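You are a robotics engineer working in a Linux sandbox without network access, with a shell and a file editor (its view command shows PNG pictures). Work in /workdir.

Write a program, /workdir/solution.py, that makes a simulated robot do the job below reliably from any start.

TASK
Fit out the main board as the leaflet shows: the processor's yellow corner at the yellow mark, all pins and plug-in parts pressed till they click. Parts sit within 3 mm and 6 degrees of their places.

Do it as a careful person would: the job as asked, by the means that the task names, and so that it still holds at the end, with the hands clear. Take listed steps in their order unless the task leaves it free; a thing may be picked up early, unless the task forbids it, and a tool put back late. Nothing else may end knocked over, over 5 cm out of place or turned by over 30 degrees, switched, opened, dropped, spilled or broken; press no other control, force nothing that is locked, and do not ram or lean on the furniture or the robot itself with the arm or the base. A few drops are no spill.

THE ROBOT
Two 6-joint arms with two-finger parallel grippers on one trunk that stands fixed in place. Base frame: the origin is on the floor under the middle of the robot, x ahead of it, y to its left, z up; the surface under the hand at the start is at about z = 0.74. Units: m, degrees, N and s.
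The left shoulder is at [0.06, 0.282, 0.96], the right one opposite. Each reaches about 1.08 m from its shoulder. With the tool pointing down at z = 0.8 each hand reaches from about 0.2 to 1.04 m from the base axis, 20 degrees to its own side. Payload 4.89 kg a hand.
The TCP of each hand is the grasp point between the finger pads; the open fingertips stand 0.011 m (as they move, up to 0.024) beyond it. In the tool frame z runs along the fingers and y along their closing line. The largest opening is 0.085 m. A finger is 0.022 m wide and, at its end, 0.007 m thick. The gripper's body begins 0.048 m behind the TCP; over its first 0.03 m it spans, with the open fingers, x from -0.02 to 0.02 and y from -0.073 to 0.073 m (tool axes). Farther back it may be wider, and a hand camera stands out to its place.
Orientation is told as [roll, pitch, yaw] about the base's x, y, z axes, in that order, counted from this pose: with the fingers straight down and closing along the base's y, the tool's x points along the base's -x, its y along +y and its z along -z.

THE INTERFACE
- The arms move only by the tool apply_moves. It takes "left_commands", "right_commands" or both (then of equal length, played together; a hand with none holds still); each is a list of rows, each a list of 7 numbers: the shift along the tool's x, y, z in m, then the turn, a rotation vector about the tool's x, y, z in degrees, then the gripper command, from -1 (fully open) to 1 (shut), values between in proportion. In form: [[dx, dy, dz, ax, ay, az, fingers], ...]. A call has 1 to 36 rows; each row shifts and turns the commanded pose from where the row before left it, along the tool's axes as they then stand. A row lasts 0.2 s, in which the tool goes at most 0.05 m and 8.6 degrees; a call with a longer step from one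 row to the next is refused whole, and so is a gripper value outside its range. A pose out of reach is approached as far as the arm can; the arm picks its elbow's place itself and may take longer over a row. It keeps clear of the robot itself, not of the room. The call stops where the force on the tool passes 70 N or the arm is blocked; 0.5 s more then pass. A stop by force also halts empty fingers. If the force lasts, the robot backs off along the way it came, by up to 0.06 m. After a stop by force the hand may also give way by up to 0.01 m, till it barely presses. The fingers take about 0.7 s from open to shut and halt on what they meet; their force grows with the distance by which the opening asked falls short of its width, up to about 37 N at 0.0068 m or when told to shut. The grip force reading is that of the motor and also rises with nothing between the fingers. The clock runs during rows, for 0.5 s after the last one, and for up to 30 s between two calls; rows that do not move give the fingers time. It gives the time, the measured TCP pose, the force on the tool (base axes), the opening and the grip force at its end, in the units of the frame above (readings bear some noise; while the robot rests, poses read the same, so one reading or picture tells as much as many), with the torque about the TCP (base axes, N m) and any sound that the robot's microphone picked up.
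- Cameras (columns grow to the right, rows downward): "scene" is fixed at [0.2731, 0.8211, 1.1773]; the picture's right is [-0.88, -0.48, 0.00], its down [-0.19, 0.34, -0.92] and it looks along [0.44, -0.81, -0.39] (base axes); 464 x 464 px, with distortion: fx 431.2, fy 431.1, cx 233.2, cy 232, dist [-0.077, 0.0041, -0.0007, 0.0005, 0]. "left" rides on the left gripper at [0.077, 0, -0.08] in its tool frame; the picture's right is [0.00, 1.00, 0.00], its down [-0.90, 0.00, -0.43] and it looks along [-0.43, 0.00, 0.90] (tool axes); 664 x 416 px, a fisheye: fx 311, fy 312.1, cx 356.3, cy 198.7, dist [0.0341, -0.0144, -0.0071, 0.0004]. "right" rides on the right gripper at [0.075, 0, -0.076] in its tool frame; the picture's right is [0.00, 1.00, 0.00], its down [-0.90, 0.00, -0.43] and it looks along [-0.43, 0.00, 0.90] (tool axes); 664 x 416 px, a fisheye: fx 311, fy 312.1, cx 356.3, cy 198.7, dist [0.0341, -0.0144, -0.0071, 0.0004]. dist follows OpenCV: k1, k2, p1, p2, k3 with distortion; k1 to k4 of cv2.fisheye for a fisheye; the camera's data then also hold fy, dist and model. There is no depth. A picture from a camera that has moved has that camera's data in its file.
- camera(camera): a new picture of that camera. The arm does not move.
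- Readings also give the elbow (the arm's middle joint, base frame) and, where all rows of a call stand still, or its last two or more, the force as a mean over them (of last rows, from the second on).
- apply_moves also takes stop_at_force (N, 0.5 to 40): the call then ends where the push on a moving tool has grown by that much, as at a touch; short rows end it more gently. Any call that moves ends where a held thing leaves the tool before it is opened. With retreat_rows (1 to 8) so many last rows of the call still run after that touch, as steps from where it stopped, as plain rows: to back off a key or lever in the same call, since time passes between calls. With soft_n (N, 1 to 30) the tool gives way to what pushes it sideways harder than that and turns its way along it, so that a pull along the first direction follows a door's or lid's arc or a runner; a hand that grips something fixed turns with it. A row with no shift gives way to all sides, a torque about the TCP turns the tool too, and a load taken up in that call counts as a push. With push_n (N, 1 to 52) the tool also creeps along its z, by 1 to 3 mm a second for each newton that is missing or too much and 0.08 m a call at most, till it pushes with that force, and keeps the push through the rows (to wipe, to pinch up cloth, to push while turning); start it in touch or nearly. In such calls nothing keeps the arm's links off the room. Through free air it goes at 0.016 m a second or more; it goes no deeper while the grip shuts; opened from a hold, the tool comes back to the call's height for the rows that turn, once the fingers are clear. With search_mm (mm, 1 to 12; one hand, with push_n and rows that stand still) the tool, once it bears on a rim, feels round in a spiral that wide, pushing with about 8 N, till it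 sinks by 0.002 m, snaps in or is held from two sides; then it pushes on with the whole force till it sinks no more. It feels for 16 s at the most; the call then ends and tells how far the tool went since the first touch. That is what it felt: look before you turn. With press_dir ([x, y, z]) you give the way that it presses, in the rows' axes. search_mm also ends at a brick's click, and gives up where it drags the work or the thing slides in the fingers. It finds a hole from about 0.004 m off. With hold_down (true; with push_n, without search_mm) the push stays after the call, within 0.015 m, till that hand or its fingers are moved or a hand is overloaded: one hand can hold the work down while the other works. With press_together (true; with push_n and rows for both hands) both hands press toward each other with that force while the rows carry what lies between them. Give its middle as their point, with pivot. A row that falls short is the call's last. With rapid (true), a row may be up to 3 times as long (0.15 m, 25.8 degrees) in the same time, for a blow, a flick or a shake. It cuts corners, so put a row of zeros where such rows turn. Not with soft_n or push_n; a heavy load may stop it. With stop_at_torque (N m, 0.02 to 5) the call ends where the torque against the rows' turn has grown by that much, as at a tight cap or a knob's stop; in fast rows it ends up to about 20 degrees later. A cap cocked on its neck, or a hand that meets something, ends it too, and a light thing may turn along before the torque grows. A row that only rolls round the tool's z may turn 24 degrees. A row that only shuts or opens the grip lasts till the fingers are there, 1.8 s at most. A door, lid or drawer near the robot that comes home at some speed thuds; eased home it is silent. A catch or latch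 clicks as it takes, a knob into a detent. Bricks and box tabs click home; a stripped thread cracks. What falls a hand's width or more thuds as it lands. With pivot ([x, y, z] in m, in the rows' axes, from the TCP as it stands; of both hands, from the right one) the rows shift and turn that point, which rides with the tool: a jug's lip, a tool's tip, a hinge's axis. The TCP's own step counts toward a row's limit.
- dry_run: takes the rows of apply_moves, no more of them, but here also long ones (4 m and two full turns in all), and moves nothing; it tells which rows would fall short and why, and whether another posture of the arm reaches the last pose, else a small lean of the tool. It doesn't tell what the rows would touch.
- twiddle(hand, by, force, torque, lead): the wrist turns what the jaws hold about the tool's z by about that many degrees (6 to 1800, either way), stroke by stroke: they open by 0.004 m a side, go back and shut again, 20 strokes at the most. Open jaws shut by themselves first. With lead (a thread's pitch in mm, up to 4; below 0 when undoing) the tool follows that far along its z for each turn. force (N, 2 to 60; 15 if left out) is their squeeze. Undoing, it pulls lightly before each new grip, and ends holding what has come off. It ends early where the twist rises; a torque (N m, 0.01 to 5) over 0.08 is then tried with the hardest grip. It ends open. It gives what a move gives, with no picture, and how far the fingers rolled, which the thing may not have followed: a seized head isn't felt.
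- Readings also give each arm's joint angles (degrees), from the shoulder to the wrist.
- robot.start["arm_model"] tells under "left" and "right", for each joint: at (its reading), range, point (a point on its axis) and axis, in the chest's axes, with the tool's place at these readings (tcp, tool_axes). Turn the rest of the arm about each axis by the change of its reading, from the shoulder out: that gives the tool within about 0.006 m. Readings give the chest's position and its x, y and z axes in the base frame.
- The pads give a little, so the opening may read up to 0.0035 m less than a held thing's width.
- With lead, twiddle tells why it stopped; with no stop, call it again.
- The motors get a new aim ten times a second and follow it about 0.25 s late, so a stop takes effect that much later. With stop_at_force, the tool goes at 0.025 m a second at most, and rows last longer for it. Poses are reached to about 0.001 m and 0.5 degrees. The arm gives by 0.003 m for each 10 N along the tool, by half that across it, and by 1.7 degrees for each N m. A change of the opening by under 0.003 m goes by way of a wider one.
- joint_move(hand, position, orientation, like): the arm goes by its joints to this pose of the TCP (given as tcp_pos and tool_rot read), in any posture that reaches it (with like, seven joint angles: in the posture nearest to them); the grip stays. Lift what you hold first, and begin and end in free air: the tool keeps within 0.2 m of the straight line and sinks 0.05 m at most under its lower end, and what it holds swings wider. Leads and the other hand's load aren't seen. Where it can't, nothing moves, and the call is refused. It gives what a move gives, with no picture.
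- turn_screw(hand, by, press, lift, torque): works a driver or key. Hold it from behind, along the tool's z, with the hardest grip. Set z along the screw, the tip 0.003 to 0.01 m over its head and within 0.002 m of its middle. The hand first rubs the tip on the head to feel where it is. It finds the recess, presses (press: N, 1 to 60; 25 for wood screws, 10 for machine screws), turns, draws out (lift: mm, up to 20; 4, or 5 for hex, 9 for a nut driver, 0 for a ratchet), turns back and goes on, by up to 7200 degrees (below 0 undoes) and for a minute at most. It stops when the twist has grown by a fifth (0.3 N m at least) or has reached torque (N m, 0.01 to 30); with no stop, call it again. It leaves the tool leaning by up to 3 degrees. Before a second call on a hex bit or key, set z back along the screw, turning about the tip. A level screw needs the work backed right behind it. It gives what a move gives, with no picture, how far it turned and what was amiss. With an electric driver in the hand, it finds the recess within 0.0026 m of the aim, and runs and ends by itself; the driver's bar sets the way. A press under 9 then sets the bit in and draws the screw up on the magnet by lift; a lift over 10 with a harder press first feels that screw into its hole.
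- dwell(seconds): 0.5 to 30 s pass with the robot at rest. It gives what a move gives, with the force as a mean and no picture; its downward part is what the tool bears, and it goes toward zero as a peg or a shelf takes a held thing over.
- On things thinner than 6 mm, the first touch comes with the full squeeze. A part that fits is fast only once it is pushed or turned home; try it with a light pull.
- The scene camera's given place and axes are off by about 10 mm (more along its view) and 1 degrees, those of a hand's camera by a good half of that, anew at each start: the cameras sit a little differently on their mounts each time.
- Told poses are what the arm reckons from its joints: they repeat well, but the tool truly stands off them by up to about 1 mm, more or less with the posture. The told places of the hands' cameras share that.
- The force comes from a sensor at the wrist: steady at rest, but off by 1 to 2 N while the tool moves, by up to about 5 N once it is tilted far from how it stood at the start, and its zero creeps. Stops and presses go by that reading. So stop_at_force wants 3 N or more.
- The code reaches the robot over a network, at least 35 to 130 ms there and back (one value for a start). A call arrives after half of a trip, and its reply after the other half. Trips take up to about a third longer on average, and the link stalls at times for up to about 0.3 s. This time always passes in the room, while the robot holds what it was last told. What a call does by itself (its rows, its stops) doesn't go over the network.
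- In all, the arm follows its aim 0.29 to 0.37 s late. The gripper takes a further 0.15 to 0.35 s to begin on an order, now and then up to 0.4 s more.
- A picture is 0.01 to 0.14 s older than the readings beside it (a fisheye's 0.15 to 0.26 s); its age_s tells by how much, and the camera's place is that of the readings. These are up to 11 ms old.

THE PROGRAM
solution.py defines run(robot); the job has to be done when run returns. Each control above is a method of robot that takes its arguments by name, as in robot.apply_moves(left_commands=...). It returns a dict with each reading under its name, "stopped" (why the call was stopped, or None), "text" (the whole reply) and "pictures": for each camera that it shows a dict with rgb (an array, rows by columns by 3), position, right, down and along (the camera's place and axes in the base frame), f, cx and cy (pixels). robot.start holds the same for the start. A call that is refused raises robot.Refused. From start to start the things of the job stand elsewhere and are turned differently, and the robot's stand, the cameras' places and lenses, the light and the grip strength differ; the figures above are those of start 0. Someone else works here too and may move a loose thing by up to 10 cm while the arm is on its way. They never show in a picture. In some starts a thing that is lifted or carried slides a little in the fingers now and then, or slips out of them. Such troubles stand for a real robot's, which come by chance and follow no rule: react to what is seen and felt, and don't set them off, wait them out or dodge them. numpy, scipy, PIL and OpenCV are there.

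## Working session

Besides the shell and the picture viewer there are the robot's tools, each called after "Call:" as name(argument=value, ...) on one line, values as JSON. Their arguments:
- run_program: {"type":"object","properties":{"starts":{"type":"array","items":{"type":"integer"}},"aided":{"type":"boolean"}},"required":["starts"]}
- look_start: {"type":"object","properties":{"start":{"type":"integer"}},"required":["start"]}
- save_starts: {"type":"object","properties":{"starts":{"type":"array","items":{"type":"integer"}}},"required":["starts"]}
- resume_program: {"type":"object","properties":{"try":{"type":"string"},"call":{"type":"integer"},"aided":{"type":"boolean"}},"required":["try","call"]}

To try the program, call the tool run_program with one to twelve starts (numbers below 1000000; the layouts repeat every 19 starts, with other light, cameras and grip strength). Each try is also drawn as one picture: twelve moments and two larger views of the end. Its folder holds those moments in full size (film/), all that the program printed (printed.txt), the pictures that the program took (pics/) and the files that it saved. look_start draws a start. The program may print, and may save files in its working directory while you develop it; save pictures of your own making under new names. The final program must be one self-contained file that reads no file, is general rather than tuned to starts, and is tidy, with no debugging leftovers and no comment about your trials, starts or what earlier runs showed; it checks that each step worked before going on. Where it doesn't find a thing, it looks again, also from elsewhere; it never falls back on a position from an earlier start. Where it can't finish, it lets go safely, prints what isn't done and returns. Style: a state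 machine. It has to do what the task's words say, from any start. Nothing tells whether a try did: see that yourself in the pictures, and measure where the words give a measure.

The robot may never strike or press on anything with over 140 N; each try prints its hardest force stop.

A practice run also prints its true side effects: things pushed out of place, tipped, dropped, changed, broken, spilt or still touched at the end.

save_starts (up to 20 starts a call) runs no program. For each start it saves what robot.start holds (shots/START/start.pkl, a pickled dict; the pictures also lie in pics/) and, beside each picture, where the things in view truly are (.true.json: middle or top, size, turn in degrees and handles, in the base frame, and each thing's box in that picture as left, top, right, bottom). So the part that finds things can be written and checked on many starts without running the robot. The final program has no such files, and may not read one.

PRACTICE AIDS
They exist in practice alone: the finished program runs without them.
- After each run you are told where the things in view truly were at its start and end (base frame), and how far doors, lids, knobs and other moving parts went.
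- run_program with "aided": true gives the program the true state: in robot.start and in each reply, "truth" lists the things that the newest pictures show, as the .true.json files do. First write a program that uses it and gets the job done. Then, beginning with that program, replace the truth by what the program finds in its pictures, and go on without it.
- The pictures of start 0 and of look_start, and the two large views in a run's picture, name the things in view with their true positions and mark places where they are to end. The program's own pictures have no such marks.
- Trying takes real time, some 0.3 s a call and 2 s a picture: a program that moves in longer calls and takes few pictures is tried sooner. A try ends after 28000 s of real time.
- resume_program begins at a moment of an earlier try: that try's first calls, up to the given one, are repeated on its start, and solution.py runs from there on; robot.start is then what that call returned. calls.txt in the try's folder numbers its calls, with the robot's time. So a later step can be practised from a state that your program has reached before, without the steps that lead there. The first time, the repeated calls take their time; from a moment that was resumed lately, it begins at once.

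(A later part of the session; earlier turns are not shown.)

```bash
cd /workdir; cat src/c_vision.py src/d_finding.py
```

```text
# ---------------------------------------------------------------- pictures

OPPONENT = np.array([[0.2, 0.2, 0.2], [0.8, -0.8, 0.0], [0.4, 0.4, -0.8]], np.float32)


class Lens:
    """A hand's fisheye camera: its intrinsics and its pose in the tool frame."""

    def __init__(self, picture, tool):
        self.focus = np.array([picture["f"], picture["fy"]])
        self.centre = np.array([picture["cx"], picture["cy"]])
        self.bend = [float(k) for k in picture["dist"]]
        self.size = np.array(picture["rgb"].shape[1::-1])
        self.told = inverse(tool) @ frame(picture["position"], picture["along"], picture["down"])
        self.mount = self.told.copy()

    def pixels(self, points):
        radius = np.hypot(points[..., 0], points[..., 1]) + 1e-12
        angle = np.arctan2(radius, points[..., 2])
        scale = angle * self.stretch(angle) / radius
        return np.stack([points[..., k] * scale * float(self.focus[k]) + float(self.centre[k]) for k in (0, 1)], -1)

    def stretch(self, angle):
        square = np.minimum(angle, 1.4) ** 2
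        return 1 + square * (self.bend[0] + square * (self.bend[1] + square * (self.bend[2] + square * self.bend[3])))

    def rays(self, pixels):
        flat = (pixels - self.centre) / self.focus
        bent = angle = np.hypot(flat[..., 0], flat[..., 1]) + 1e-12
        for _ in range(5):
            angle = bent / self.stretch(angle)
        return np.concatenate([flat * (np.sin(angle) / bent)[..., None], np.cos(angle)[..., None]], -1)

    def shows(self, pixels, margin=3):
        return np.all((pixels > margin) & (pixels < self.size - 1 - margin), -1) \
            & (np.linalg.norm((pixels - self.centre) / self.focus, axis=-1) < 1.06)


def sample(image, pixels):
    rows = pixels.reshape(-1, 2).astype(np.float32)
    padded = np.resize(rows, (-(-max(len(rows), 1) // 1024), 1024, 2))
    values = cv2.remap(image, padded, None, cv2.INTER_LINEAR, borderMode=cv2.BORDER_REPLICATE)
    return values.reshape((-1,) + image.shape[2:])[:len(rows)].reshape(pixels.shape[:-1] + image.shape[2:])


class View:
    """A picture with the pose and the opening of the hand that took it."""

    def __init__(self, rgb, lens, tool, opening, others=()):
        self.rgb, self.lens, self.tool, self.opening, self.others = rgb, lens, tool, opening, list(others)

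    @property
    def place(self):
        return self.tool @ self.lens.mount

    @property
    def eye(self):
        return self.place[:3, 3]

    @property
    def hands(self):
        """The grippers and their loads, as a list of (shape, pose)."""
        return [(hand_shape(self.opening), self.tool)] + self.others

    def pixels(self, points):
        return self.lens.pixels(apply(inverse(self.place), points))

    def rays(self, pixels):
        return self.lens.rays(pixels) @ self.place[:3, :3].T

    def opponent(self):
        smooth = cv2.GaussianBlur(self.rgb.astype(np.float32), (0, 0), 0.6)
        return cv2.transform(smooth, OPPONENT)


def trace(scene, eye, rays):
    """What the rays meet in a list of (shape, pose): depth, index in the list (or -1), colour and normal."""
    depth, which = np.full(len(rays), np.inf), np.full(len(rays), -1)
    colour, normal = np.full(len(rays), COLOUR_INDEX["any"]), np.zeros((len(rays), 3))
    for index, (shape, T) in enumerate(scene):
        to_middle = apply(T, shape.middle) - eye
        near = np.nonzero(to_middle @ to_middle - np.maximum(rays @ to_middle, 0) ** 2 < shape.radius ** 2)[0]
        if len(near):
            reach, owner, facing = shape.cast(apply(inverse(T), eye), rays[near] @ T[:3, :3])
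            nearer = reach < depth[near]
            near = near[nearer]
            depth[near], which[near] = reach[nearer], index
            colour[near], normal[near] = shape.colours[owner[nearer]], facing[nearer] @ T[:3, :3].T
    return depth, which, colour, normal


class Edges:
    """The visible edges of a shape in one view, each point with the steps in colour found across it."""

    def __init__(self, view, shape, T, around, reach):
        eye = view.eye
        points, along = shape.outline_from(apply(inverse(T), eye))
        points, along = apply(T, points), along @ T[:3, :3].T
        pixels = view.pixels(points)
        run = view.pixels(points + along * 1e-4) - pixels
        distance = np.linalg.norm(points - eye, axis=1)
        extent = np.linalg.norm(run, axis=1) * 1e4
        keep = view.lens.shows(pixels) & (extent * distance > 0.3 * view.lens.focus[0])
        points, pixels, distance, extent = points[keep], pixels[keep], distance[keep], extent[keep]
        across = unit(run[keep])[:, ::-1] * (1, -1)

        offsets = np.array([-1.6, -0.45, 0.45, 1.6])[:, None, None]
        found = trace([(shape, T)] + around, eye, view.rays(pixels + offsets * across).reshape(-1, 3))
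        depth, which, colour, normal = [a.reshape((4, len(points)) + a.shape[1:]) for a in found]
        colour = COLOURS[colour]
        own = (which == 0) & (np.abs(depth - distance) < 0.02 * distance)
        hidden = np.any(depth < distance * 0.97, 0) | np.any((which > 0) & (depth < distance - 0.5 * MM), 0)
        contrast = (colour[2] - colour[1]) @ OPPONENT.T
        pale = np.minimum(colour[1], colour[2]).min(1) > 100
        strong = (np.linalg.norm(contrast, axis=1) > 28) & ~pale
        crease = (np.sum(normal[1] * normal[2], 1) < 0.7) | ~(own[1] & own[2])
        plain = np.all(colour[0] == colour[1], 1) & np.all(colour[3] == colour[2], 1)
        keep = (own[1] | own[2]) & ~hidden & (strong | crease)
        inner = own[1] & own[2] & np.all(colour[1] == colour[2], 1)
        weight = np.where(inner, 0.3, 1.0) * np.where(plain, 1.0, 0.3) * np.minimum(1, extent * shape.step / 3)

        self.view = view
        self.points = apply(inverse(T), points[keep])
        self.pixels, self.across, self.weight = pixels[keep], across[keep], weight[keep]
        self.find_steps(unit(contrast[keep]), strong[keep], reach)

    def find_steps(self, contrast, strong, reach):
        offsets = np.arange(-reach - 1, reach + 1.01, 0.5)
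        line = self.pixels[:, None] + offsets[:, None] * self.across[:, None]
        side = self.across[:, None, ::-1] * (1, -1)
        image = self.view.opponent()
        profile = (sample(image, line - side) + sample(image, line) + sample(image, line + side)) / 3
        slope = profile[:, 2:] - profile[:, :-2]
        size, signed = np.linalg.norm(slope, axis=2), np.einsum("nkc,nc->nk", slope, contrast)
        size = np.where(strong[:, None], np.where(signed > 0, np.sqrt(size * np.abs(signed)), 0), size)
        before, here, after = size[:, :-2], size[:, 1:-1], size[:, 2:]
        peak = (here > before) & (here >= after)
        exact = offsets[2:-2] + 0.25 * (after - before) / np.maximum(2 * here - before - after, 1e-6)
        best = np.argsort(-here * peak, axis=1)[:, :4]
        height = np.take_along_axis(here * peak, best, 1)
        self.steps = np.clip(np.take_along_axis(exact, best, 1), -reach - 1, reach + 1)
        self.trust = height ** 2 / (height ** 2 + 4.0 ** 2 + (0.4 * height[:, :1]) ** 2)

    def pull(self, T, spread):
        """For the shape at T: its points, how each moves in the picture, its miss in pixels, and its match."""
        points = apply(T, self.points)
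        nudged = self.view.pixels(points + np.vstack([np.zeros(3), np.eye(3) * 1e-5])[:, None])
        slope = np.sum((nudged[1:] - nudged[0]) * self.across, -1).T / 1e-5
        miss = self.steps - np.sum((nudged[0] - self.pixels) * self.across, 1)[:, None]
        match = self.trust * np.exp(-0.5 * (miss / spread) ** 2)
        return points, slope, np.sum(miss * match ** 2, 1) / (np.sum(match ** 2, 1) + 1e-12), match.max(1)

    def equations(self, T, spread, centre):
        """Normal equations for a twist of the shape about centre."""
        points, slope, miss, match = self.pull(T, spread)
        rows = np.hstack([slope, np.cross(points - centre, slope)])
        weighted = rows * (self.weight * match / (match + 0.3) / spread ** 2)[:, None]
        return weighted.T @ rows, weighted.T @ miss

    def score(self, T):
        return np.array([np.sum(self.weight * self.pull(T, 0.9)[3]), np.sum(self.weight)])


def spreads(reach):
    return np.geomspace(max(reach / 2, 0.9), max(reach / 6, 0.6), 5)


class Fit:
    """A shape moved from a first guess till its edges lie on those in the views.

    slack holds how far the guess may be off, in mm along and in degrees about the three axes.
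    The score is the share of the edges that were found where they should be.
    """

    def __init__(self, shape, guess, views, slack, around=(), reaches=(6, 3, 2), centre=None, axes=np.eye(3)):
        self.pose = guess
        self.centre = apply(guess, shape.middle) if centre is None else centre
        self.basis = np.kron(np.eye(2), axes) * np.r_[np.array(slack[:3]) * MM, np.radians(slack[3:])]
        moved = np.zeros(6)
        for reach in reaches:
            self.edges = [Edges(view, shape, self.pose, [*around, *(hand for hand in view.hands if hand[0] is not shape)],
                                reach) for view in views]
            for spread in spreads(reach):
                matrix, vector = self.equations(spread, self.centre + self.basis[:3] @ moved)
                self.doubt = np.linalg.inv(self.basis.T @ matrix @ self.basis + np.eye(6))
                moved += self.doubt @ (self.basis.T @ vector - moved)
                self.pose = twisted(guess, self.basis @ moved, self.centre)
        self.matched, self.seen = sum(e.score(self.pose) for e in self.edges)
        self.score = self.matched / (self.seen + 5)

    def equations(self, spread, centre):
        terms = [e.equations(self.pose, spread, centre) for e in self.edges]
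        return [0.3 * sum(column) for column in zip(*terms)]


def skew(v):
    return np.cross(np.eye(3), v)


def twist_between(A, B, centre):
    """The twist about centre that takes A to B."""
    step = B @ inverse(A)
    return np.r_[apply(step, centre) - centre, rotation_vector(step)]


def rough_mount(lens, views):
    """Sets the lens on its mount by the dark faces of the open fingers, which stand out in a blend of pictures."""
    mixed = copy.copy(views[0])
    mixed.rgb, mixed.others = np.sort([v.rgb for v in views], axis=0)[-3:].mean(0), []
    light = cv2.GaussianBlur(np.log(mixed.rgb.mean(2) + 10).astype(np.float32), (0, 0), 1.5)
    half, tip = mixed.opening / MM / 2, finger_reach(mixed.opening) / MM
    pairs = [((-9, y, tip - z), (-13.5, y, tip - z)) for y in (-half, half) for z in range(6, 36, 4)] \
        + [((x, y, tip - 2), (x, y, tip + 2.5)) for y in (-half, half) for x in range(-6, 7, 2)] \
        + [((9, y, tip - z), (9, y * (1 + 4 / half), tip - z + 1.5)) for y in (-half, half) for z in range(6, 36, 6)]
    seen = apply(inverse(lens.told), np.array(pairs) * MM)
    offsets = np.mgrid[-15:15.1:1.0, -15:15.1:1.0, -32:32.1:2.0].reshape(3, -1).T * MM
    dark, bright = sample(light, lens.pixels(seen - offsets[:, None, None])).transpose(2, 0, 1)
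    lens.mount = lens.told @ pose(offsets[np.minimum(bright - dark, 0.6).mean(1).argmax()])
    fingers = Fit(hand_shape(mixed.opening), mixed.tool, [mixed], (2, 2, 3, 0.3, 0.3, 0.3), reaches=(4, 3, 2),
                  centre=mixed.eye)
    lens.mount = inverse(fingers.pose) @ mixed.place
    return fingers.score


def fine_mount(lens, views, board):
    """Sets the lens on its mount so that the fingers and the board agree in all views; gives the board's pose."""
    play = np.diag(np.r_[[0.3 * MM] * 3, np.radians([0.05] * 3)] ** 2)
    for reaches in ((8, 4, 2), (3, 2)):
        centre = board[:3, 3]
        known = np.r_[[10 * MM] * 3, np.radians([0.5] * 3), [0.3 * MM + 0.01] * 3, np.radians([0.05, 0.05, 5])] ** -2
        matrix, vector = np.diag(known), np.zeros(12)
        vector[:6] = known[:6] * twist_between(lens.mount, lens.told, np.zeros(3))
        vector[9:11] = known[9:11] * np.cross(board[:3, 2], Z)[:2]
        for view in views:
            R, tcp = view.tool[:3, :3], view.tool[:3, 3]
            sightings = [(Fit(hand_shape(view.opening), view.tool, [view], (1, 1, 1, 0.3, 0.3, 0.3), reaches=reaches[1:],
                              centre=tcp), view.tool, tcp, 0),
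                         (Fit(BOARD, board, [view], (3, 3, 3, 0.6, 0.6, 1), reaches=reaches), board, centre, 1)]
            for found, expected, about, on_board in sightings:
                if found.score > 0.3:
                    H, g = found.equations(0.6, about)
                    g = g + H @ twist_between(expected, found.pose, about)
                    soften = np.linalg.inv(np.eye(6) + H @ play * (1 if on_board else 0.2))
                    J = np.hstack([-np.block([[R, -skew(about - tcp) @ R], [0 * R, R]]), on_board * np.eye(6)])
                    matrix, vector = matrix + J.T @ soften @ H @ J, vector + J.T @ soften @ g
        change = np.linalg.solve(matrix, vector)
        lens.mount = twisted(lens.mount, change[:6], np.zeros(3))
        board = twisted(board, change[6:], centre)
    return board


# ---------------------------------------------------------------- what stands where

class Relief:
    """The height of everything in a list of (shape, pose), on a grid over the bench."""

    CELL, CORNER, SIZE = 1.5 * MM, np.array([0.15, -0.75]), np.array([800, 1100])

    def __init__(self, scene):
        self.maps = {0: np.full(self.SIZE, TABLE_Z, np.float32)}
        for shape, T in scene:
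            for solid, planes in zip(shape.solids, shape.planes):
                corners = apply(T, solid.corners())
                if corners[:, 2].max() > TABLE_Z + MM:
                    normals = planes[:, :3] @ T[:3, :3].T
                    self.raise_to(corners, normals, planes[:, 3] + normals @ T[:3, 3])

    def raise_to(self, corners, normals, offsets):
        (i0, j0), (i1, j1) = self.cells(corners.min(0) - self.CELL), self.cells(corners.max(0) + self.CELL)
        x, y = self.CORNER[0] + np.arange(i0, i1 + 1) * self.CELL, self.CORNER[1] + np.arange(j0, j1 + 1) * self.CELL
        offsets = offsets + 0.4 * self.CELL * np.hypot(normals[:, 0], normals[:, 1])
        slack = offsets[:, None, None] - normals[:, 0, None, None] * x[:, None] - normals[:, 1, None, None] * y
        rising = normals[:, 2] > 1e-4
        top = np.minimum((slack[rising] / normals[rising, 2, None, None]).min(0), corners[:, 2].max())
        inside = np.all(slack[~rising] >= normals[~rising, 2, None, None] * top - 1e-6, 0)
        patch = self.maps[0][i0:i1 + 1, j0:j1 + 1]
        patch[inside] = np.maximum(patch, top)[inside]

    def cells(self, points):
        index = np.clip(np.rint((points[..., :2] - self.CORNER) / self.CELL).astype(int), 0, self.SIZE - 1)
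        return index[..., 0], index[..., 1]

    def widened(self, margin):
        """The highest thing within margin cells of each cell; with a margin below zero, the lowest."""
        if margin not in self.maps:
            kernel = cv2.getStructuringElement(cv2.MORPH_ELLIPSE if 0 < margin < 8 else cv2.MORPH_RECT,
< truncated lines 289-305 >
...r = cv2.remap(self.widened(margin), j, i, cv2.INTER_NEAREST, borderMode=cv2.BORDER_REPLICATE)
            room[first:first + chunk] = np.min(z - under, 1)
        return room


# ---------------------------------------------------------------- finding things by their colours

TONE_AXES = np.array([[1 / 3, 1 / 3, 1 / 3], [1, -1, 0], [0.5, 0.5, -1]], np.float32)
TONE_LOW, TONE_STEP, TONE_COUNT = np.array([2.3, -1.0, -0.9]), np.array([0.11, 0.04, 0.04]), np.array([30, 60, 64])


def tones(rgb):
    """Brightness and two measures of hue, on which a change of light acts as a shift."""
    return np.log(rgb + np.float32(10)) @ TONE_AXES.T


def likelihood_table():
    """The log likelihood of each tone, for each colour of the palette."""
    grid = TONE_LOW + np.indices(TONE_COUNT).reshape(3, -1).T * TONE_STEP
    rows = []
    for name, colour in zip(PALETTE, COLOURS):
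        brighter, darker = SHADING.get(name, (0.25, 0.45))
        miss, hue = grid - tones(colour), tones(colour)[1:]
        noise = 0.02 + 2.0 / np.exp(grid[:, 0])
        along, across = noise + 0.2 * np.linalg.norm(hue), noise + 0.05 * np.linalg.norm(hue)
        way = unit(hue + 1e-6)
        squares = (miss[:, 0] / np.where(miss[:, 0] > 0, brighter, darker)) ** 2 \
            + (miss[:, 1:] @ way / along) ** 2 + (miss[:, 1:] @ (way[::-1] * (1, -1)) / across) ** 2
        rows.append(np.log(np.exp(-squares / 2) * (name != "any") / ((brighter + darker) * along * across) + 1.0))
    return np.array(rows, np.float32)


LIKELIHOOD = likelihood_table()
YAWS = turn(Z, np.arange(0, 360, 5))
SURE, FAIR, FAINT = 0.55, 0.42, 0.28
ANY, TABLE = COLOUR_INDEX["any"], COLOUR_INDEX["table"]


class Evidence:
    """Tells for a view how much better a colour explains a pixel than the things already known do."""

    STRIDE = 3

    def __init__(self, view, scene):
        self.view, self.camera = view, inverse(view.place)
        width, height = view.lens.size // self.STRIDE * self.STRIDE
        grid = np.dstack(np.meshgrid(np.arange(1.0, width, self.STRIDE), np.arange(1.0, height, self.STRIDE)))
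        self.depth = np.where(view.lens.shows(grid), np.inf, 0)
        self.colour = np.full(self.depth.shape, ANY, np.uint8)
        self.rays = view.rays(grid).reshape(-1, 3).astype(np.float32)
        self.paint(view.hands)
        self.open = cv2.erode(np.isinf(self.depth).astype(np.uint8), np.ones((5, 5))) > 0
        self.paint(scene)
        rgb = cv2.GaussianBlur(view.rgb[:height, :width].astype(np.float32), (0, 0), 0.7)
        known = self.open & (self.colour != ANY)
        self.gain = self.balance(rgb[1::self.STRIDE, 1::self.STRIDE][known], COLOURS[self.colour[known]])
        level = np.clip(np.rint((tones(rgb / self.gain) - TONE_LOW) / TONE_STEP), 0, TONE_COUNT - 1).astype(np.int32)
        self.tone = np.ravel_multi_index(tuple(level.transpose(2, 0, 1)), TONE_COUNT).astype(np.int32)
        self.explain([])

    @staticmethod
    def balance(seen, expected):
        """The gain of each channel, from the pixels that have about the expected hue."""
        ratio = np.vstack([np.log((seen + 10) / (expected + 10)), np.zeros(3)])
        gain = np.zeros(3)
        for width in (0.25, 0.12, 0.08):
            miss = np.linalg.norm((ratio - gain) @ TONE_AXES.T / (5, 1, 1), axis=1)
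            gain = np.median(ratio[miss <= max(width, miss.min())], 0)
        return np.exp(gain).astype(np.float32)

    def paint(self, scene):
        for rays, depths, colours in zip(*[np.array_split(a, 6) for a in (self.rays, self.depth.ravel(), self.colour.ravel())]):
            depth, _, colour, _ = trace(scene, self.view.eye, rays)
            nearer = depth < depths
            depths[nearer], colours[nearer] = depth[nearer], colour[nearer]

    def enlarged(self, image):
        return np.repeat(np.repeat(image, self.STRIDE, 0), self.STRIDE, 1)

    def explain(self, scene):
        """Counts these things among the known ones."""
        self.paint(scene)
        kernel = np.ones((3, 3))
        nearby = (self.colour, cv2.erode(self.colour, kernel), cv2.dilate(self.colour, kernel))
        self.known = np.max([LIKELIHOOD[self.enlarged(colour), self.tone] for colour in nearby], 0).clip(1.5).astype(np.float16)
        self.most = np.where(cv2.dilate((self.colour == ANY).astype(np.uint8), kernel), 0.3, 3.0).astype(np.float32)
        self.front = np.where(self.open, self.depth + 4 * MM, 0).astype(np.float32)

    def weigh(self, seen, colours):
        """For points in the camera's frame: the evidence for their colours, and whether they are in plain view."""
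        pixel = np.clip(np.rint(self.view.lens.pixels(seen)).astype(np.int32), 0, self.view.lens.size - 4)
        fine = pixel[..., 1], pixel[..., 0]
        coarse = fine[0] // self.STRIDE, fine[1] // self.STRIDE
        gain = np.clip(LIKELIHOOD[colours, self.tone[fine]] - self.known[fine], -2.5, self.most[coarse])
        return gain - 0.3, np.einsum("...k,...k", seen, seen) < self.front[coarse] ** 2

    def shows(self, point):
        return self.weigh(apply(self.camera, point + 10 * MM * Z), ANY)[1]


def support(evidence, kind, poses, count):
    """For each pose of a shape: the evidence summed over its surface in view, and the size of that surface."""
    points, normals, colours = [column[:count] for column in kind.skin]
    total, area = 0.0, 1e-9
    for one in evidence:
        local = (one.camera @ poses).astype(np.float32)
        eye = -np.einsum("nij,ni->nj", local[:, :3, :3], local[:, :3, 3]) - kind.shape.middle
        facing = np.maximum(unit(eye) @ normals.T, 0) * np.minimum(0.25 / np.linalg.norm(eye, axis=1), 1.5)[:, None]
        gain, visible = one.weigh(carried(local, points), colours)
        total = total + np.sum(facing * np.where(visible, gain, -0.1), 1)
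        area = area + np.sum(facing * visible, 1)
    return total / len(points), area / len(points)


def likely_places(kind, evidence, relief, centre, reach, count):
    """The places near centre where the colours of a shape stand out most."""
    shape = kind.shape
    step = max(3 * MM, shape.radius / 8)
    axes = [np.arange(middle - half, middle + half, step) for middle, half in zip(centre, reach)]
    grid = np.stack(np.meshgrid(*axes, [0.0], indexing="ij"), -1)[:, :, 0]
    grid[..., 2] = relief.height(grid, -6) + min(np.ptp(shape.corners, axis=0).min() * 0.7, 0.02)
    share = np.bincount(kind.skin[2], kind.skin[1][:, 2] ** 2 if kind.flat else None) / len(kind.skin[2])
    main = np.nonzero(share > 0.4 * share.max())[0]
    total, views = np.zeros(grid.shape[:2]), np.full(grid.shape[:2], 0.5)
    for one in evidence:
        gain, visible = one.weigh(apply(one.camera, grid).astype(np.float32), main[:, None, None])
        gain = np.maximum(gain, -0.6) * share[main, None, None]
        total, views = total + (gain.max(0) if shape.radius < 0.07 else np.maximum(gain, 0).sum(0)) * visible, views + visible
    shaded = relief.height(grid, 8) > relief.height(grid, -6) + 12 * MM
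    total = cv2.GaussianBlur(np.maximum(total, 0) / views * (1 - 0.6 * shaded), (0, 0), 0.3 * shape.radius / step)
    width = int(shape.radius / step / 3) * 2 + 3
    peaks = (total == cv2.dilate(total, np.ones((width, width)))) & (total > 0.02)
    return grid[peaks][np.argsort(-total[peaks])[:count]]


def settled(shape, poses, relief):
    """The poses, lifted where they would sink into what they lie on."""
    poses[:, 2, 3] -= np.minimum(relief.headroom(poses, shape.tips, -6) + MM, 0)
    return poses


def climb(kind, poses, evidence, relief):
    """Improves each pose by trying random steps from it."""
    shape, flat, count, tries = kind.shape, kind.flat, len(poses), 28
    scale = np.r_[np.array([1, 1, 0 if flat else 0.8]) * (0.002 + shape.radius / 10), np.radians([8 * (not flat)] * 2 + [9])]
    for size, detail in zip(np.geomspace(1, 0.15, 12), np.geomspace(120, 400, 12).astype(int)):
        steps = RANDOM.normal(size=(count, tries, 6)) * scale * size * (RANDOM.random((count, tries, 6)) < 0.6)
        steps[:, 0] = 0
        tried = np.tile(np.eye(4), (count, tries, 1, 1))
        tried[..., :3, :3] = Rotation.from_rotvec(steps[..., 3:].reshape(-1, 3)).as_matrix().reshape(count, tries, 3, 3) \
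            @ poses[:, None, :3, :3]
        tried[..., :3, 3] = carried(poses, shape.middle[None]) + steps[..., :3] - tried[..., :3, :3] @ shape.middle
        tried = tried.reshape(-1, 4, 4) if flat else settled(shape, tried.reshape(-1, 4, 4), relief)
        scores = support(evidence, kind, tried, detail)[0].reshape(count, tries)
        poses = tried.reshape(count, tries, 4, 4)[np.arange(count), scores.argmax(1)]
    return poses


def distinct(kind, poses, scores, degrees, count):
    """The best of some poses, leaving out those that are turned much like a better one."""
    chosen = []
    while len(chosen) < count and np.isfinite(scores).any():
        chosen.append(poses[scores.argmax()])
        scores = np.where(kind.turn_between(chosen[-1], poses) > degrees, scores, -np.inf)
    return np.array(chosen)


def best_placed(evidence, point, count=4):
    """The views that show a point from nearest by."""
    showing = [one for one in evidence if one.shows(point)]
    return sorted(showing, key=lambda one: np.linalg.norm(one.view.eye - point))[:count]


class Sighting:
    """A pose of a thing, fitted to its edges and weighed by its colours."""

    def __init__(self, kind, guess, evidence, scene, slack=None):
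        slack = slack or ((5, 5, 0.2, 0.1, 0.1, 3) if kind.flat else (3, 3, 3, 8, 8, 8))
        fit = Fit(kind.shape, guess, [one.view for one in evidence], slack, scene, (8, 4, 2) if kind.flat else (5, 3, 2))
        total, area = support(evidence, kind, fit.pose[None], 1500)
        self.pose, self.score = fit.pose, fit.score
        self.merit = fit.score + 0.1 * np.clip(total[0] / area[0], -2, 1.5) - 0.25 * kind.odd(fit.pose)


def best_sighting(kind, guesses, evidence, scene):
    """The best of the poses that some guesses lead to; rows of fins are also tried one place along."""
    views = [one.view for one in evidence]
    if not kind.flat:
        guesses = [Fit(kind.bulk, guess, views, (4, 4, 3, 6, 6, 10), scene, (9, 5)).pose for guess in guesses] \
            + guesses[:1]
    best = max((Sighting(kind, guess, evidence, scene) for guess in guesses), key=lambda s: s.merit)
    for slip in kind.slips if best.score > 0.15 else []:
        while (moved := Sighting(kind, best.pose @ slip, evidence, scene)).merit > best.merit + 0.005:
            best = moved
    if kind.pivot is not None and 0.1 < best.score < SURE:
        pivot = pose(apply(best.pose, kind.pivot * MM))
        level = frame(pivot[:3, 3], X, Z) @ shift(*-kind.pivot)
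        best = max([best] + [Sighting(kind, pivot @ yaw @ inverse(pivot) @ level, evidence, scene) for yaw in YAWS[::4]],
                   key=lambda s: s.merit)
    return best


def guesses_at(kind, rests, place, evidence, relief):
    """The distinct poses near a place that suit the colours best."""
    shape = kind.shape
    poses = np.repeat([yaw @ rest for rest in rests for yaw in YAWS], 24 if kind.flat else 12 // len(rests), 0)
    offsets = RANDOM.normal(size=(len(poses), 3)) * min(shape.radius * 0.22, 0.02) * (1, 1, 0)
    poses[:, :3, 3] = place + offsets - poses[:, :3, :3] @ shape.middle
    poses[:, 2, 3] -= relief.headroom(poses, shape.tips, -6)
    totals = support(evidence, kind, poses, 240 if kind.flat else 120)[0]
    poses = climb(kind, distinct(kind, poses, totals, min(50, 100 / len(kind.twins) + 10), 7), evidence, relief)
    totals = support(evidence, kind, poses, 1500)[0]
    return list(distinct(kind, poses, np.where(totals > max(0.6 * totals.max(), 0), totals, -np.inf), 12, 4))


def search(kind, evidence, scene, centre, reach, expected=()):
    """The best sighting of a thing within reach of centre, or None; the expected poses are tried first."""
    relief = Relief([] if kind.flat else scene)
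    sightings = []
    for guess in expected:
        near = best_placed(evidence, guess[:3, 3])
        if near:
            sightings.append(Sighting(kind, guess, near, scene))
            if sightings[-1].merit > SURE - 0.2:
                return sightings[-1]
    places = likely_places(kind, evidence, relief, centre, reach, 10)
    trials = [(kind.rests[0], place) for place in [*places[:4], *places[:1], *places[4:]]] \
        + [(rests, place) for rests in kind.rests[1:] for place in places[:2]]
    for count, (rests, place) in enumerate(trials):
        if any(sighting.merit > SURE - 0.03 * count for sighting in sightings if sighting.merit > FAIR):
            break
        near = best_placed(evidence, place)
        guesses = guesses_at(kind, rests, place, near, relief) if near else []
        if guesses:
            sightings.append(best_sighting(kind, guesses, near, scene))
    return max(sightings, key=lambda s: s.merit, default=None)


def find_mat(views):
    """Roughly where the blue mat is: in the rectangle that holds most blue and least bare bench."""
    step = 4
    grid = np.mgrid[300:1200:step, -600:700:step, 0:1][..., 0].transpose(1, 2, 0) * MM + TABLE_Z * Z
    votes = np.zeros(grid.shape[:2])
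    for view in views:
        pixels = view.pixels(grid)
        shown = view.lens.shows(pixels)
        tone = tones(sample(cv2.blur(view.rgb, (3, 3)), pixels))
        tone -= np.median(tone[shown & (tone[..., 0] > np.percentile(tone[shown, 0], 80))], 0) - tones(COLOURS[TABLE])
        blue = np.linalg.norm((tone - tones(COLOURS[COLOUR_INDEX["blue mat"]]))[..., 1:], axis=2) < 0.17
        votes += shown * (blue - 0.3 * (tone[..., 0] > tones(COLOURS[TABLE])[0] - 0.25))
    votes = cv2.blur(votes, (640 // step, 334 // step), borderType=cv2.BORDER_CONSTANT)
    return pose(grid.reshape(-1, 3)[votes.argmax()])


def find_leaflet(views, room):
    """The pose of the leaflet: the one at which its border stands out brightest from what is round it."""
    foot = [((-7, y, 0), (2, y, 4)) for y in range(-200, 201, 10)]
    sides = [((z * np.tan(np.radians(30)), side * 215, z), (z * np.tan(np.radians(30)), side * 206, z))
             for side in (-1, 1) for z in range(5, 120, 7)]
    poses = np.array([room @ shift(x, y) @ turn(Z, yaw) for x in range(100, 200, 4) for y in range(-100, 101, 5)
                      for yaw in np.arange(-9, 9.1, 1.5)])
    points, votes = np.array(foot + sides).reshape(-1, 3) * MM, np.zeros(len(poses))
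    for view in views:
        light, paper = tones(cv2.blur(view.rgb, (3, 3)))[..., 0], np.log(np.percentile(view.rgb, 90)) - 0.25
        for some in np.array_split(np.arange(len(poses)), 25):
            pixels = view.pixels(carried(poses[some], points))
            outer, inner = sample(light, pixels).reshape(len(some), -1, 2).T
            votes[some] += np.sum(np.clip(inner - outer, -0.2, 0.25) * (inner > paper) * view.lens.shows(pixels[:, 1::2]).T, 0)
    return poses[votes.argmax()]
```

```bash
cd /workdir; sed -n 20,52p src/b_things.py; sed -n 30,56p src/d_finding.py; cat src/e_arms.py
```

```text
def finger_reach(opening):
    """How far the fingertips stand beyond the TCP."""
    return (np.sqrt(57.5 ** 2 - (opening / MM / 2 - 5.7) ** 2) - 33.0) * MM


@functools.lru_cache(maxsize=64)
def hand_shape(opening):
    """The gripper with its camera and wrist, in the tool frame."""
    half, tip = opening / MM / 2, finger_reach(opening) / MM
    root, knuckle = np.array([13.2, -77.5]), np.array([half + 7.5, tip - 44.5])
    swing = np.radians(heading(knuckle - root) - 49.94 - 6.7)
    crank = np.array([30.6, -83.5])
    crank_end, heel = crank + 31.7 * np.array([np.cos(swing), np.sin(swing)]), knuckle + (18, -6.5)

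    def pad(near, far, colour):
        outline = [(-11, tip - 37.4), (11, tip - 37.4), (11, tip - 3.9), (9.9, tip - 1.2), (7.2, tip - 0.1),
                   (-7.2, tip - 0.1), (-9.9, tip - 1.2), (-11, tip - 3.9)]
        return Solid(outline, (half + near, half + far), colour, "y")

    finger = [pad(-0.1, 1.2, "rubber"), pad(1.2, 6.3, "pad"),
              block(15, (half + 6.3, half + 13.8), (tip - 45, tip - 6.3), "black", False),
              link(root, knuckle, 6.5, (-17.7, 17.7), "black", "x"),
              link(root, root + (knuckle - root) * 0.58, 6.8, (-19.7, 19.7), "black", "x"),
              link(crank_end, heel, 6.5, (-13.7, 13.7), "black", "x"),
              link(knuckle, heel, 6.5, (-7.5, 7.5), "black", "x"),
              link(crank, crank_end, 8.5, (-7, 7), "black", "x")]
    palm = [(-19, -48), (19, -48), (43, -80), (38, -102), (-38, -102), (-43, -80)]
    body = [Solid(palm, (-14.7, 14.7), "black", "x", sharp=False),
            rod((0, 0), 80, (-290, -101), "black", sharp=False),
            block((-57, -29), 42, (-122, -82), "black", False)]
    camera = [block(28, 28, (-27, -1), "black", False).moved(shift(77, 0, -81) @ turn(Y, -25.5)),
              link((35, -128), (85, -100), 7, (-7, 7), "black", "y")]
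    def cells(self, points):
        index = np.clip(np.rint((points[..., :2] - self.CORNER) / self.CELL).astype(int), 0, self.SIZE - 1)
        return index[..., 0], index[..., 1]

    def widened(self, margin):
        """The highest thing within margin cells of each cell; with a margin below zero, the lowest."""
        if margin not in self.maps:
            kernel = cv2.getStructuringElement(cv2.MORPH_ELLIPSE if 0 < margin < 8 else cv2.MORPH_RECT,
                                               (2 * abs(margin) + 1,) * 2)
            self.maps[margin] = (cv2.dilate if margin > 0 else cv2.erode)(self.maps[0], kernel)
        return self.maps[margin]

    def height(self, points, margin=0):
        return self.widened(margin)[self.cells(points)]

    def headroom(self, poses, points, margin):
        """For each pose: how far the lowest of its points is above whatever is under it."""
        rows = poses[:, :3].astype(np.float32)
        rows[:, :2, 3] -= self.CORNER
        rows[:, :2] /= self.CELL
        columns = np.vstack([points.T, np.ones(len(points))]).astype(np.float32)
        room, chunk = np.zeros(len(poses)), 30000 // len(points) + 1
        for first in range(0, len(poses), chunk):
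            i, j, z = rows[first:first + chunk].transpose(1, 0, 2) @ columns
            under = cv2.remap(self.widened(margin), j, i, cv2.INTER_NEAREST, borderMode=cv2.BORDER_REPLICATE)
            room[first:first + chunk] = np.min(z - under, 1)
        return room


# ---------------------------------------------------------------- the arms

WIDEST, EMPTY = 0.085, 0.7 * MM
SHOULDER, TRUNK_RADIUS = np.array([0.06, -0.42, 0.96]), 0.15
UPPER_ARM, FOREARM, WRIST_OFFSET, WRIST_LINK, TOOL_LENGTH = 0.425, 0.392, 0.134, 0.1, 0.242
JOINT_RANGES = np.array([(-60, 100), (-40, 85), (12, 158), (-60, 267), (14, 166), (-172, 172)])
ROW_SHIFT, ROW_TURN, MOST_ROWS = 0.045, 8.3, 36


class Setback(Exception):
    """A step did not go as planned."""


class Slipped(Setback):
    """A part has left the fingers."""


class Displaced(Setback):
    """The board is no longer where it was."""


def hand_points(millimetres):
    """Points that fence in a gripper with this opening: close-set ones on the fingers, and wide-set ones behind."""
    opening = millimetres * MM
    solids, border = hand_shape(opening).solids, finger_reach(opening) - 30 * MM
    clouds = []
    for step, chosen in ((3 * MM, solids[:3] + solids[8:11]), (9 * MM, solids)):
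        points = [np.vstack([s.corners(), s.edges(step)[:, 0], s.skin(1.3 * step)[0]]) for s in chosen]
        clouds.append(np.vstack([p[np.argsort(-np.abs(p).sum(1))] for p in points]))
    fingers, body = clouds[0][clouds[0][:, 2] > border], clouds[1][(clouds[1][:, 2] <= border) & (clouds[1][:, 2] > -0.17)]
    return thinned(fingers, 3 * MM).astype(np.float32), thinned(body, 10 * MM).astype(np.float32)


class Hand:
    """One arm with its gripper and its camera, as last read.

    asked is the opening that it was told, load the thing that it holds,
    and exit the pose to which it has to draw back before it goes elsewhere.
    """

    def __init__(self, name, start):
        self.name = name
        self.side = 1 if name == "left" else -1
        self.mirror = np.array([1, -self.side, 1])
        self.home = pose((0.42, 0.5 * self.side, 1.0)) @ DOWN
        self.read(start)
        self.lens = Lens(start["pictures"][name], self.pose)
        self.asked, self.load, self.exit = WIDEST, None, None

    def read(self, reply):
        tilt = Rotation.from_euler("xyz", reply[self.name + "_tool_rot"], degrees=True).as_matrix()
        self.pose = pose(reply[self.name + "_tcp_pos"], tilt @ DOWN[:3, :3])
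        self.opening = round(float(np.clip(reply[self.name + "_opening"], 0, WIDEST)), 4)

    def joints(self, tools):
        """The joint angles for tool poses; NaN where they are out of reach."""
        tool_x, tool_z, place = [tools[..., :3, column] * self.mirror for column in (0, 2, 3)]
        wrist = place - TOOL_LENGTH * tool_z - SHOULDER
        with np.errstate(invalid="ignore"):
            swing = np.arctan2(wrist[..., 1], wrist[..., 0]) \
                - np.arcsin(WRIST_OFFSET / np.hypot(wrist[..., 0], wrist[..., 1]))
            ahead = np.stack([np.cos(swing), np.sin(swing), 0 * swing], -1)
            across = np.cross(Z, ahead)
            strut = unit(np.cross(tool_z, across))
            heel = wrist - WRIST_LINK * strut
            far, high = dot(heel, ahead), heel[..., 2]
            bend = np.arccos((far ** 2 + high ** 2 - UPPER_ARM ** 2 - FOREARM ** 2) / (2 * UPPER_ARM * FOREARM))
            lean = np.arctan2(far, high) - np.arctan2(FOREARM * np.sin(bend), UPPER_ARM + FOREARM * np.cos(bend))
            return np.degrees(np.stack([
                swing, lean, bend, lean + bend + np.arctan2(strut[..., 2], dot(strut, ahead)),
                np.arccos(dot(tool_z, across)), np.arctan2(dot(np.cross(-strut, tool_x), tool_z), dot(-strut, tool_x))], -1))

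    def posture(self, joints):
        """For joint angles: the tool's pose, and the centres and radii of balls that fill the arm."""
        swing, lean, bend, nod, flex, roll = np.moveaxis(np.radians(joints)[..., None], -2, 0)
        ahead = np.cos(swing) * X + np.sin(swing) * Y
        across = np.cross(Z, ahead)
        elbow = SHOULDER + UPPER_ARM * (np.sin(lean) * ahead + np.cos(lean) * Z)
        heel = elbow + FOREARM * (np.sin(lean + bend) * ahead + np.cos(lean + bend) * Z) + WRIST_OFFSET * across
        strut = np.cos(nod - lean - bend) * ahead + np.sin(nod - lean - bend) * Z
        tool_z = np.cos(flex) * across + np.sin(flex) * np.cross(across, strut)
        tool_x = -np.cos(roll) * strut - np.sin(roll) * np.cross(tool_z, strut)
        wrist = heel + WRIST_LINK * strut
        place = wrist + TOOL_LENGTH * tool_z
        limbs = [(SHOULDER + WRIST_OFFSET * across, elbow + WRIST_OFFSET * across, 0.065, 6),
                 (elbow, heel - WRIST_OFFSET * across, 0.055, 8),
                 (heel - 0.15 * across, heel, 0.054, 4), (heel - 0.02 * strut, wrist, 0.054, 3),
                 (wrist - 0.02 * tool_z, place - 0.125 * tool_z, 0.048, 4)]
        centres = [(a + (b - a) * share) * self.mirror for a, b, _, count in limbs for share in np.linspace(0, 1, count)]
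        tool_x, tool_z, place = tool_x * self.mirror, tool_z * self.mirror, place * self.mirror
        return frame(place, tool_z, np.cross(tool_z, tool_x)), np.stack(centres, -2), \
            np.concatenate([[radius] * count for _, _, radius, count in limbs])

    def arm(self, tools):
        return self.posture(self.joints(tools))[1:]

    def balls(self, tools):
        """The centres and radii of balls that fill the arm, the gripper and its load."""
        half, tip = max(self.opening, self.asked) / MM / 2, finger_reach(self.opening) / MM
        own = [(0, 0, -80, 48), (79, 0, -93, 26), (55, 0, -115, 22), (-43, 0, -102, 29)] \
            + [(0, side * (half + out), tip - back, radius) for side in (-1, 1) for out, back, radius in ((14, 48, 27), (5, 14, 18))]
        own = np.array(own) * MM
        if self.load:
            own = np.vstack([own, np.r_[apply(self.load.local, self.load.shape.middle), self.load.shape.radius]])
        centres, radii = self.arm(tools)
        return np.concatenate([centres, carried(tools, own[:, :3])], -2), np.r_[radii, own[:, 3]]

    def outline(self):
        """Points that roughly fence in the gripper and its load, in the tool frame."""
        points = [p for opening in (self.opening, self.asked) for p in hand_points(round(opening / MM))]
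        if self.load:
            points.append(apply(self.load.local, self.load.shape.cloud))
        points = np.vstack(points)
        return thinned(points[np.argsort(-points[:, 2])], 14 * MM)

    def leeway(self, tools):
        """How many degrees the joint nearest to its limit has left; below zero the pose is out of reach."""
        joints = self.joints(tools)
        left = np.minimum(joints - JOINT_RANGES[:, 0], JOINT_RANGES[:, 1] - joints).min(-1)
        ends = carried(tools, np.array([(0, 0, -TOOL_LENGTH), (0, 0, 0), (0.06, 0, -0.09)]))
        return np.where(np.hypot(ends[..., 0], ends[..., 1]).min(-1) > TRUNK_RADIUS + 0.06, np.nan_to_num(left, nan=-99), -99)


def gap_between(one, other):
    """The least distance between two sets of balls."""
    (A, a), (B, b) = one, other
    squares = dot(A, A)[..., None] + dot(B, B)[..., None, :] - 2 * A @ B.swapaxes(-1, -2)
    return np.nan_to_num(np.min(np.sqrt(np.abs(squares)) - a[:, None] - b, (-1, -2)), nan=-1)


def divided(poses, step):
    """The same way with poses put in between, so that no step is too long."""
    way = [poses[0]]
    for A, B in zip(poses, poses[1:]):
        count = max(1, int(np.ceil(max(distance_between(A, B) / step, angle_between(A, B) / ROW_TURN))))
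        way += [blend(A, B, (k + 1) / count) for k in range(count)]
    return way


class Rig:
    """The robot's controls, in terms of poses in the base frame."""

    def __init__(self, robot):
        self.robot = robot
        self.hands = [Hand(name, robot.start) for name in ("left", "right")]
        self.clicked = False

    def other(self, hand):
        return self.hands[hand is self.hands[0]]

    def play(self, hand, way, rest=1, step=ROW_SHIFT, **options):
        """Moves a hand through a list of poses and rests for some rows; gives why it stopped, if it did."""
        way = divided([hand.pose, *way], step)
        steps = [inverse(A) @ B for A, B in zip(way, way[1:])] + [np.eye(4)] * rest
        fingers = float(np.clip(1 - 2 * hand.asked / WIDEST, -1, 1))
        rows = [[*map(float, T[:3, 3]), *map(float, np.degrees(rotation_vector(T))), fingers] for T in steps]
        opening, stopped = hand.opening, None
        for first in range(0, len(rows), MOST_ROWS):
            stopped = self.send(hand, rows[first:first + MOST_ROWS], **options)
            if stopped:
                break
        if hand.load and hand.opening < opening - 0.5 * MM:
            self.send(hand, [[0.0] * 6 + [fingers]] * 4)
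        for one in self.hands:
            if one.load and one.opening < EMPTY:
                raise Slipped(f"the {one.load.kind.name} slipped out of the fingers")
        return stopped

    def send(self, hand, rows, **options):
        try:
            reply = self.robot.apply_moves(**{hand.name + "_commands": rows}, **options)
        except self.robot.Refused as refusal:
            raise Setback(f"a move was refused: {refusal}") from None
        for one in self.hands:
            one.read(reply)
        for sound in re.findall(r"\b(snap|click|pop)", " ".join(re.findall(r"heard:.*", reply["text"]))):
            self.clicked = sound != "pop"
        return reply["stopped"]

    def move(self, hand, way, rest=1, step=ROW_SHIFT):
        """A move through free air, which has to arrive."""
        stopped = self.play(hand, way, rest, step)
        if stopped or distance_between(hand.pose, way[-1]) > 0.012 or angle_between(hand.pose, way[-1]) > 4:
            raise Setback(f"the {hand.name} hand fell short: {stopped}")

    def feel(self, hand, way, force, step=0.005):
        """A move that ends at a touch; gives by how much it fell short."""
        self.play(hand, way, step=step, stop_at_force=force)
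        return distance_between(hand.pose, way[-1])

    def push(self, hand, direction, force, rows, **options):
        along = [float(share) for share in direction @ hand.pose[:3, :3]]
        self.play(hand, [], rows, push_n=force, press_dir=along, **options)

    def ease(self, hand, goal):
        """A short move that always takes up the play in the joints from the same side."""
        before = hand.posture(hand.joints(lifted(goal, 5 * MM)) + (0.15, 0, 0, 0, 0.3, 0.3))[0]
        self.move(hand, [before, before, goal], rest=2, step=0.008)

    def withdraw(self, hand):
        if hand.exit is not None:
            goal, hand.exit = hand.exit, None
            self.play(hand, [goal], rest=2, step=0.008)

    def open_to(self, hand, opening):
        hand.asked = min(opening, WIDEST)
        self.play(hand, [], rest=3)

    def picture(self, hand):
        other = self.other(hand)
        rgb = self.robot.camera(camera=hand.name)["pictures"][hand.name]["rgb"]
        loads = [(one.load.shape, one.load.pose) for one in self.hands if one.load]
        return View(rgb, hand.lens, hand.pose, hand.opening, [(hand_shape(other.opening), other.pose), *loads])
```

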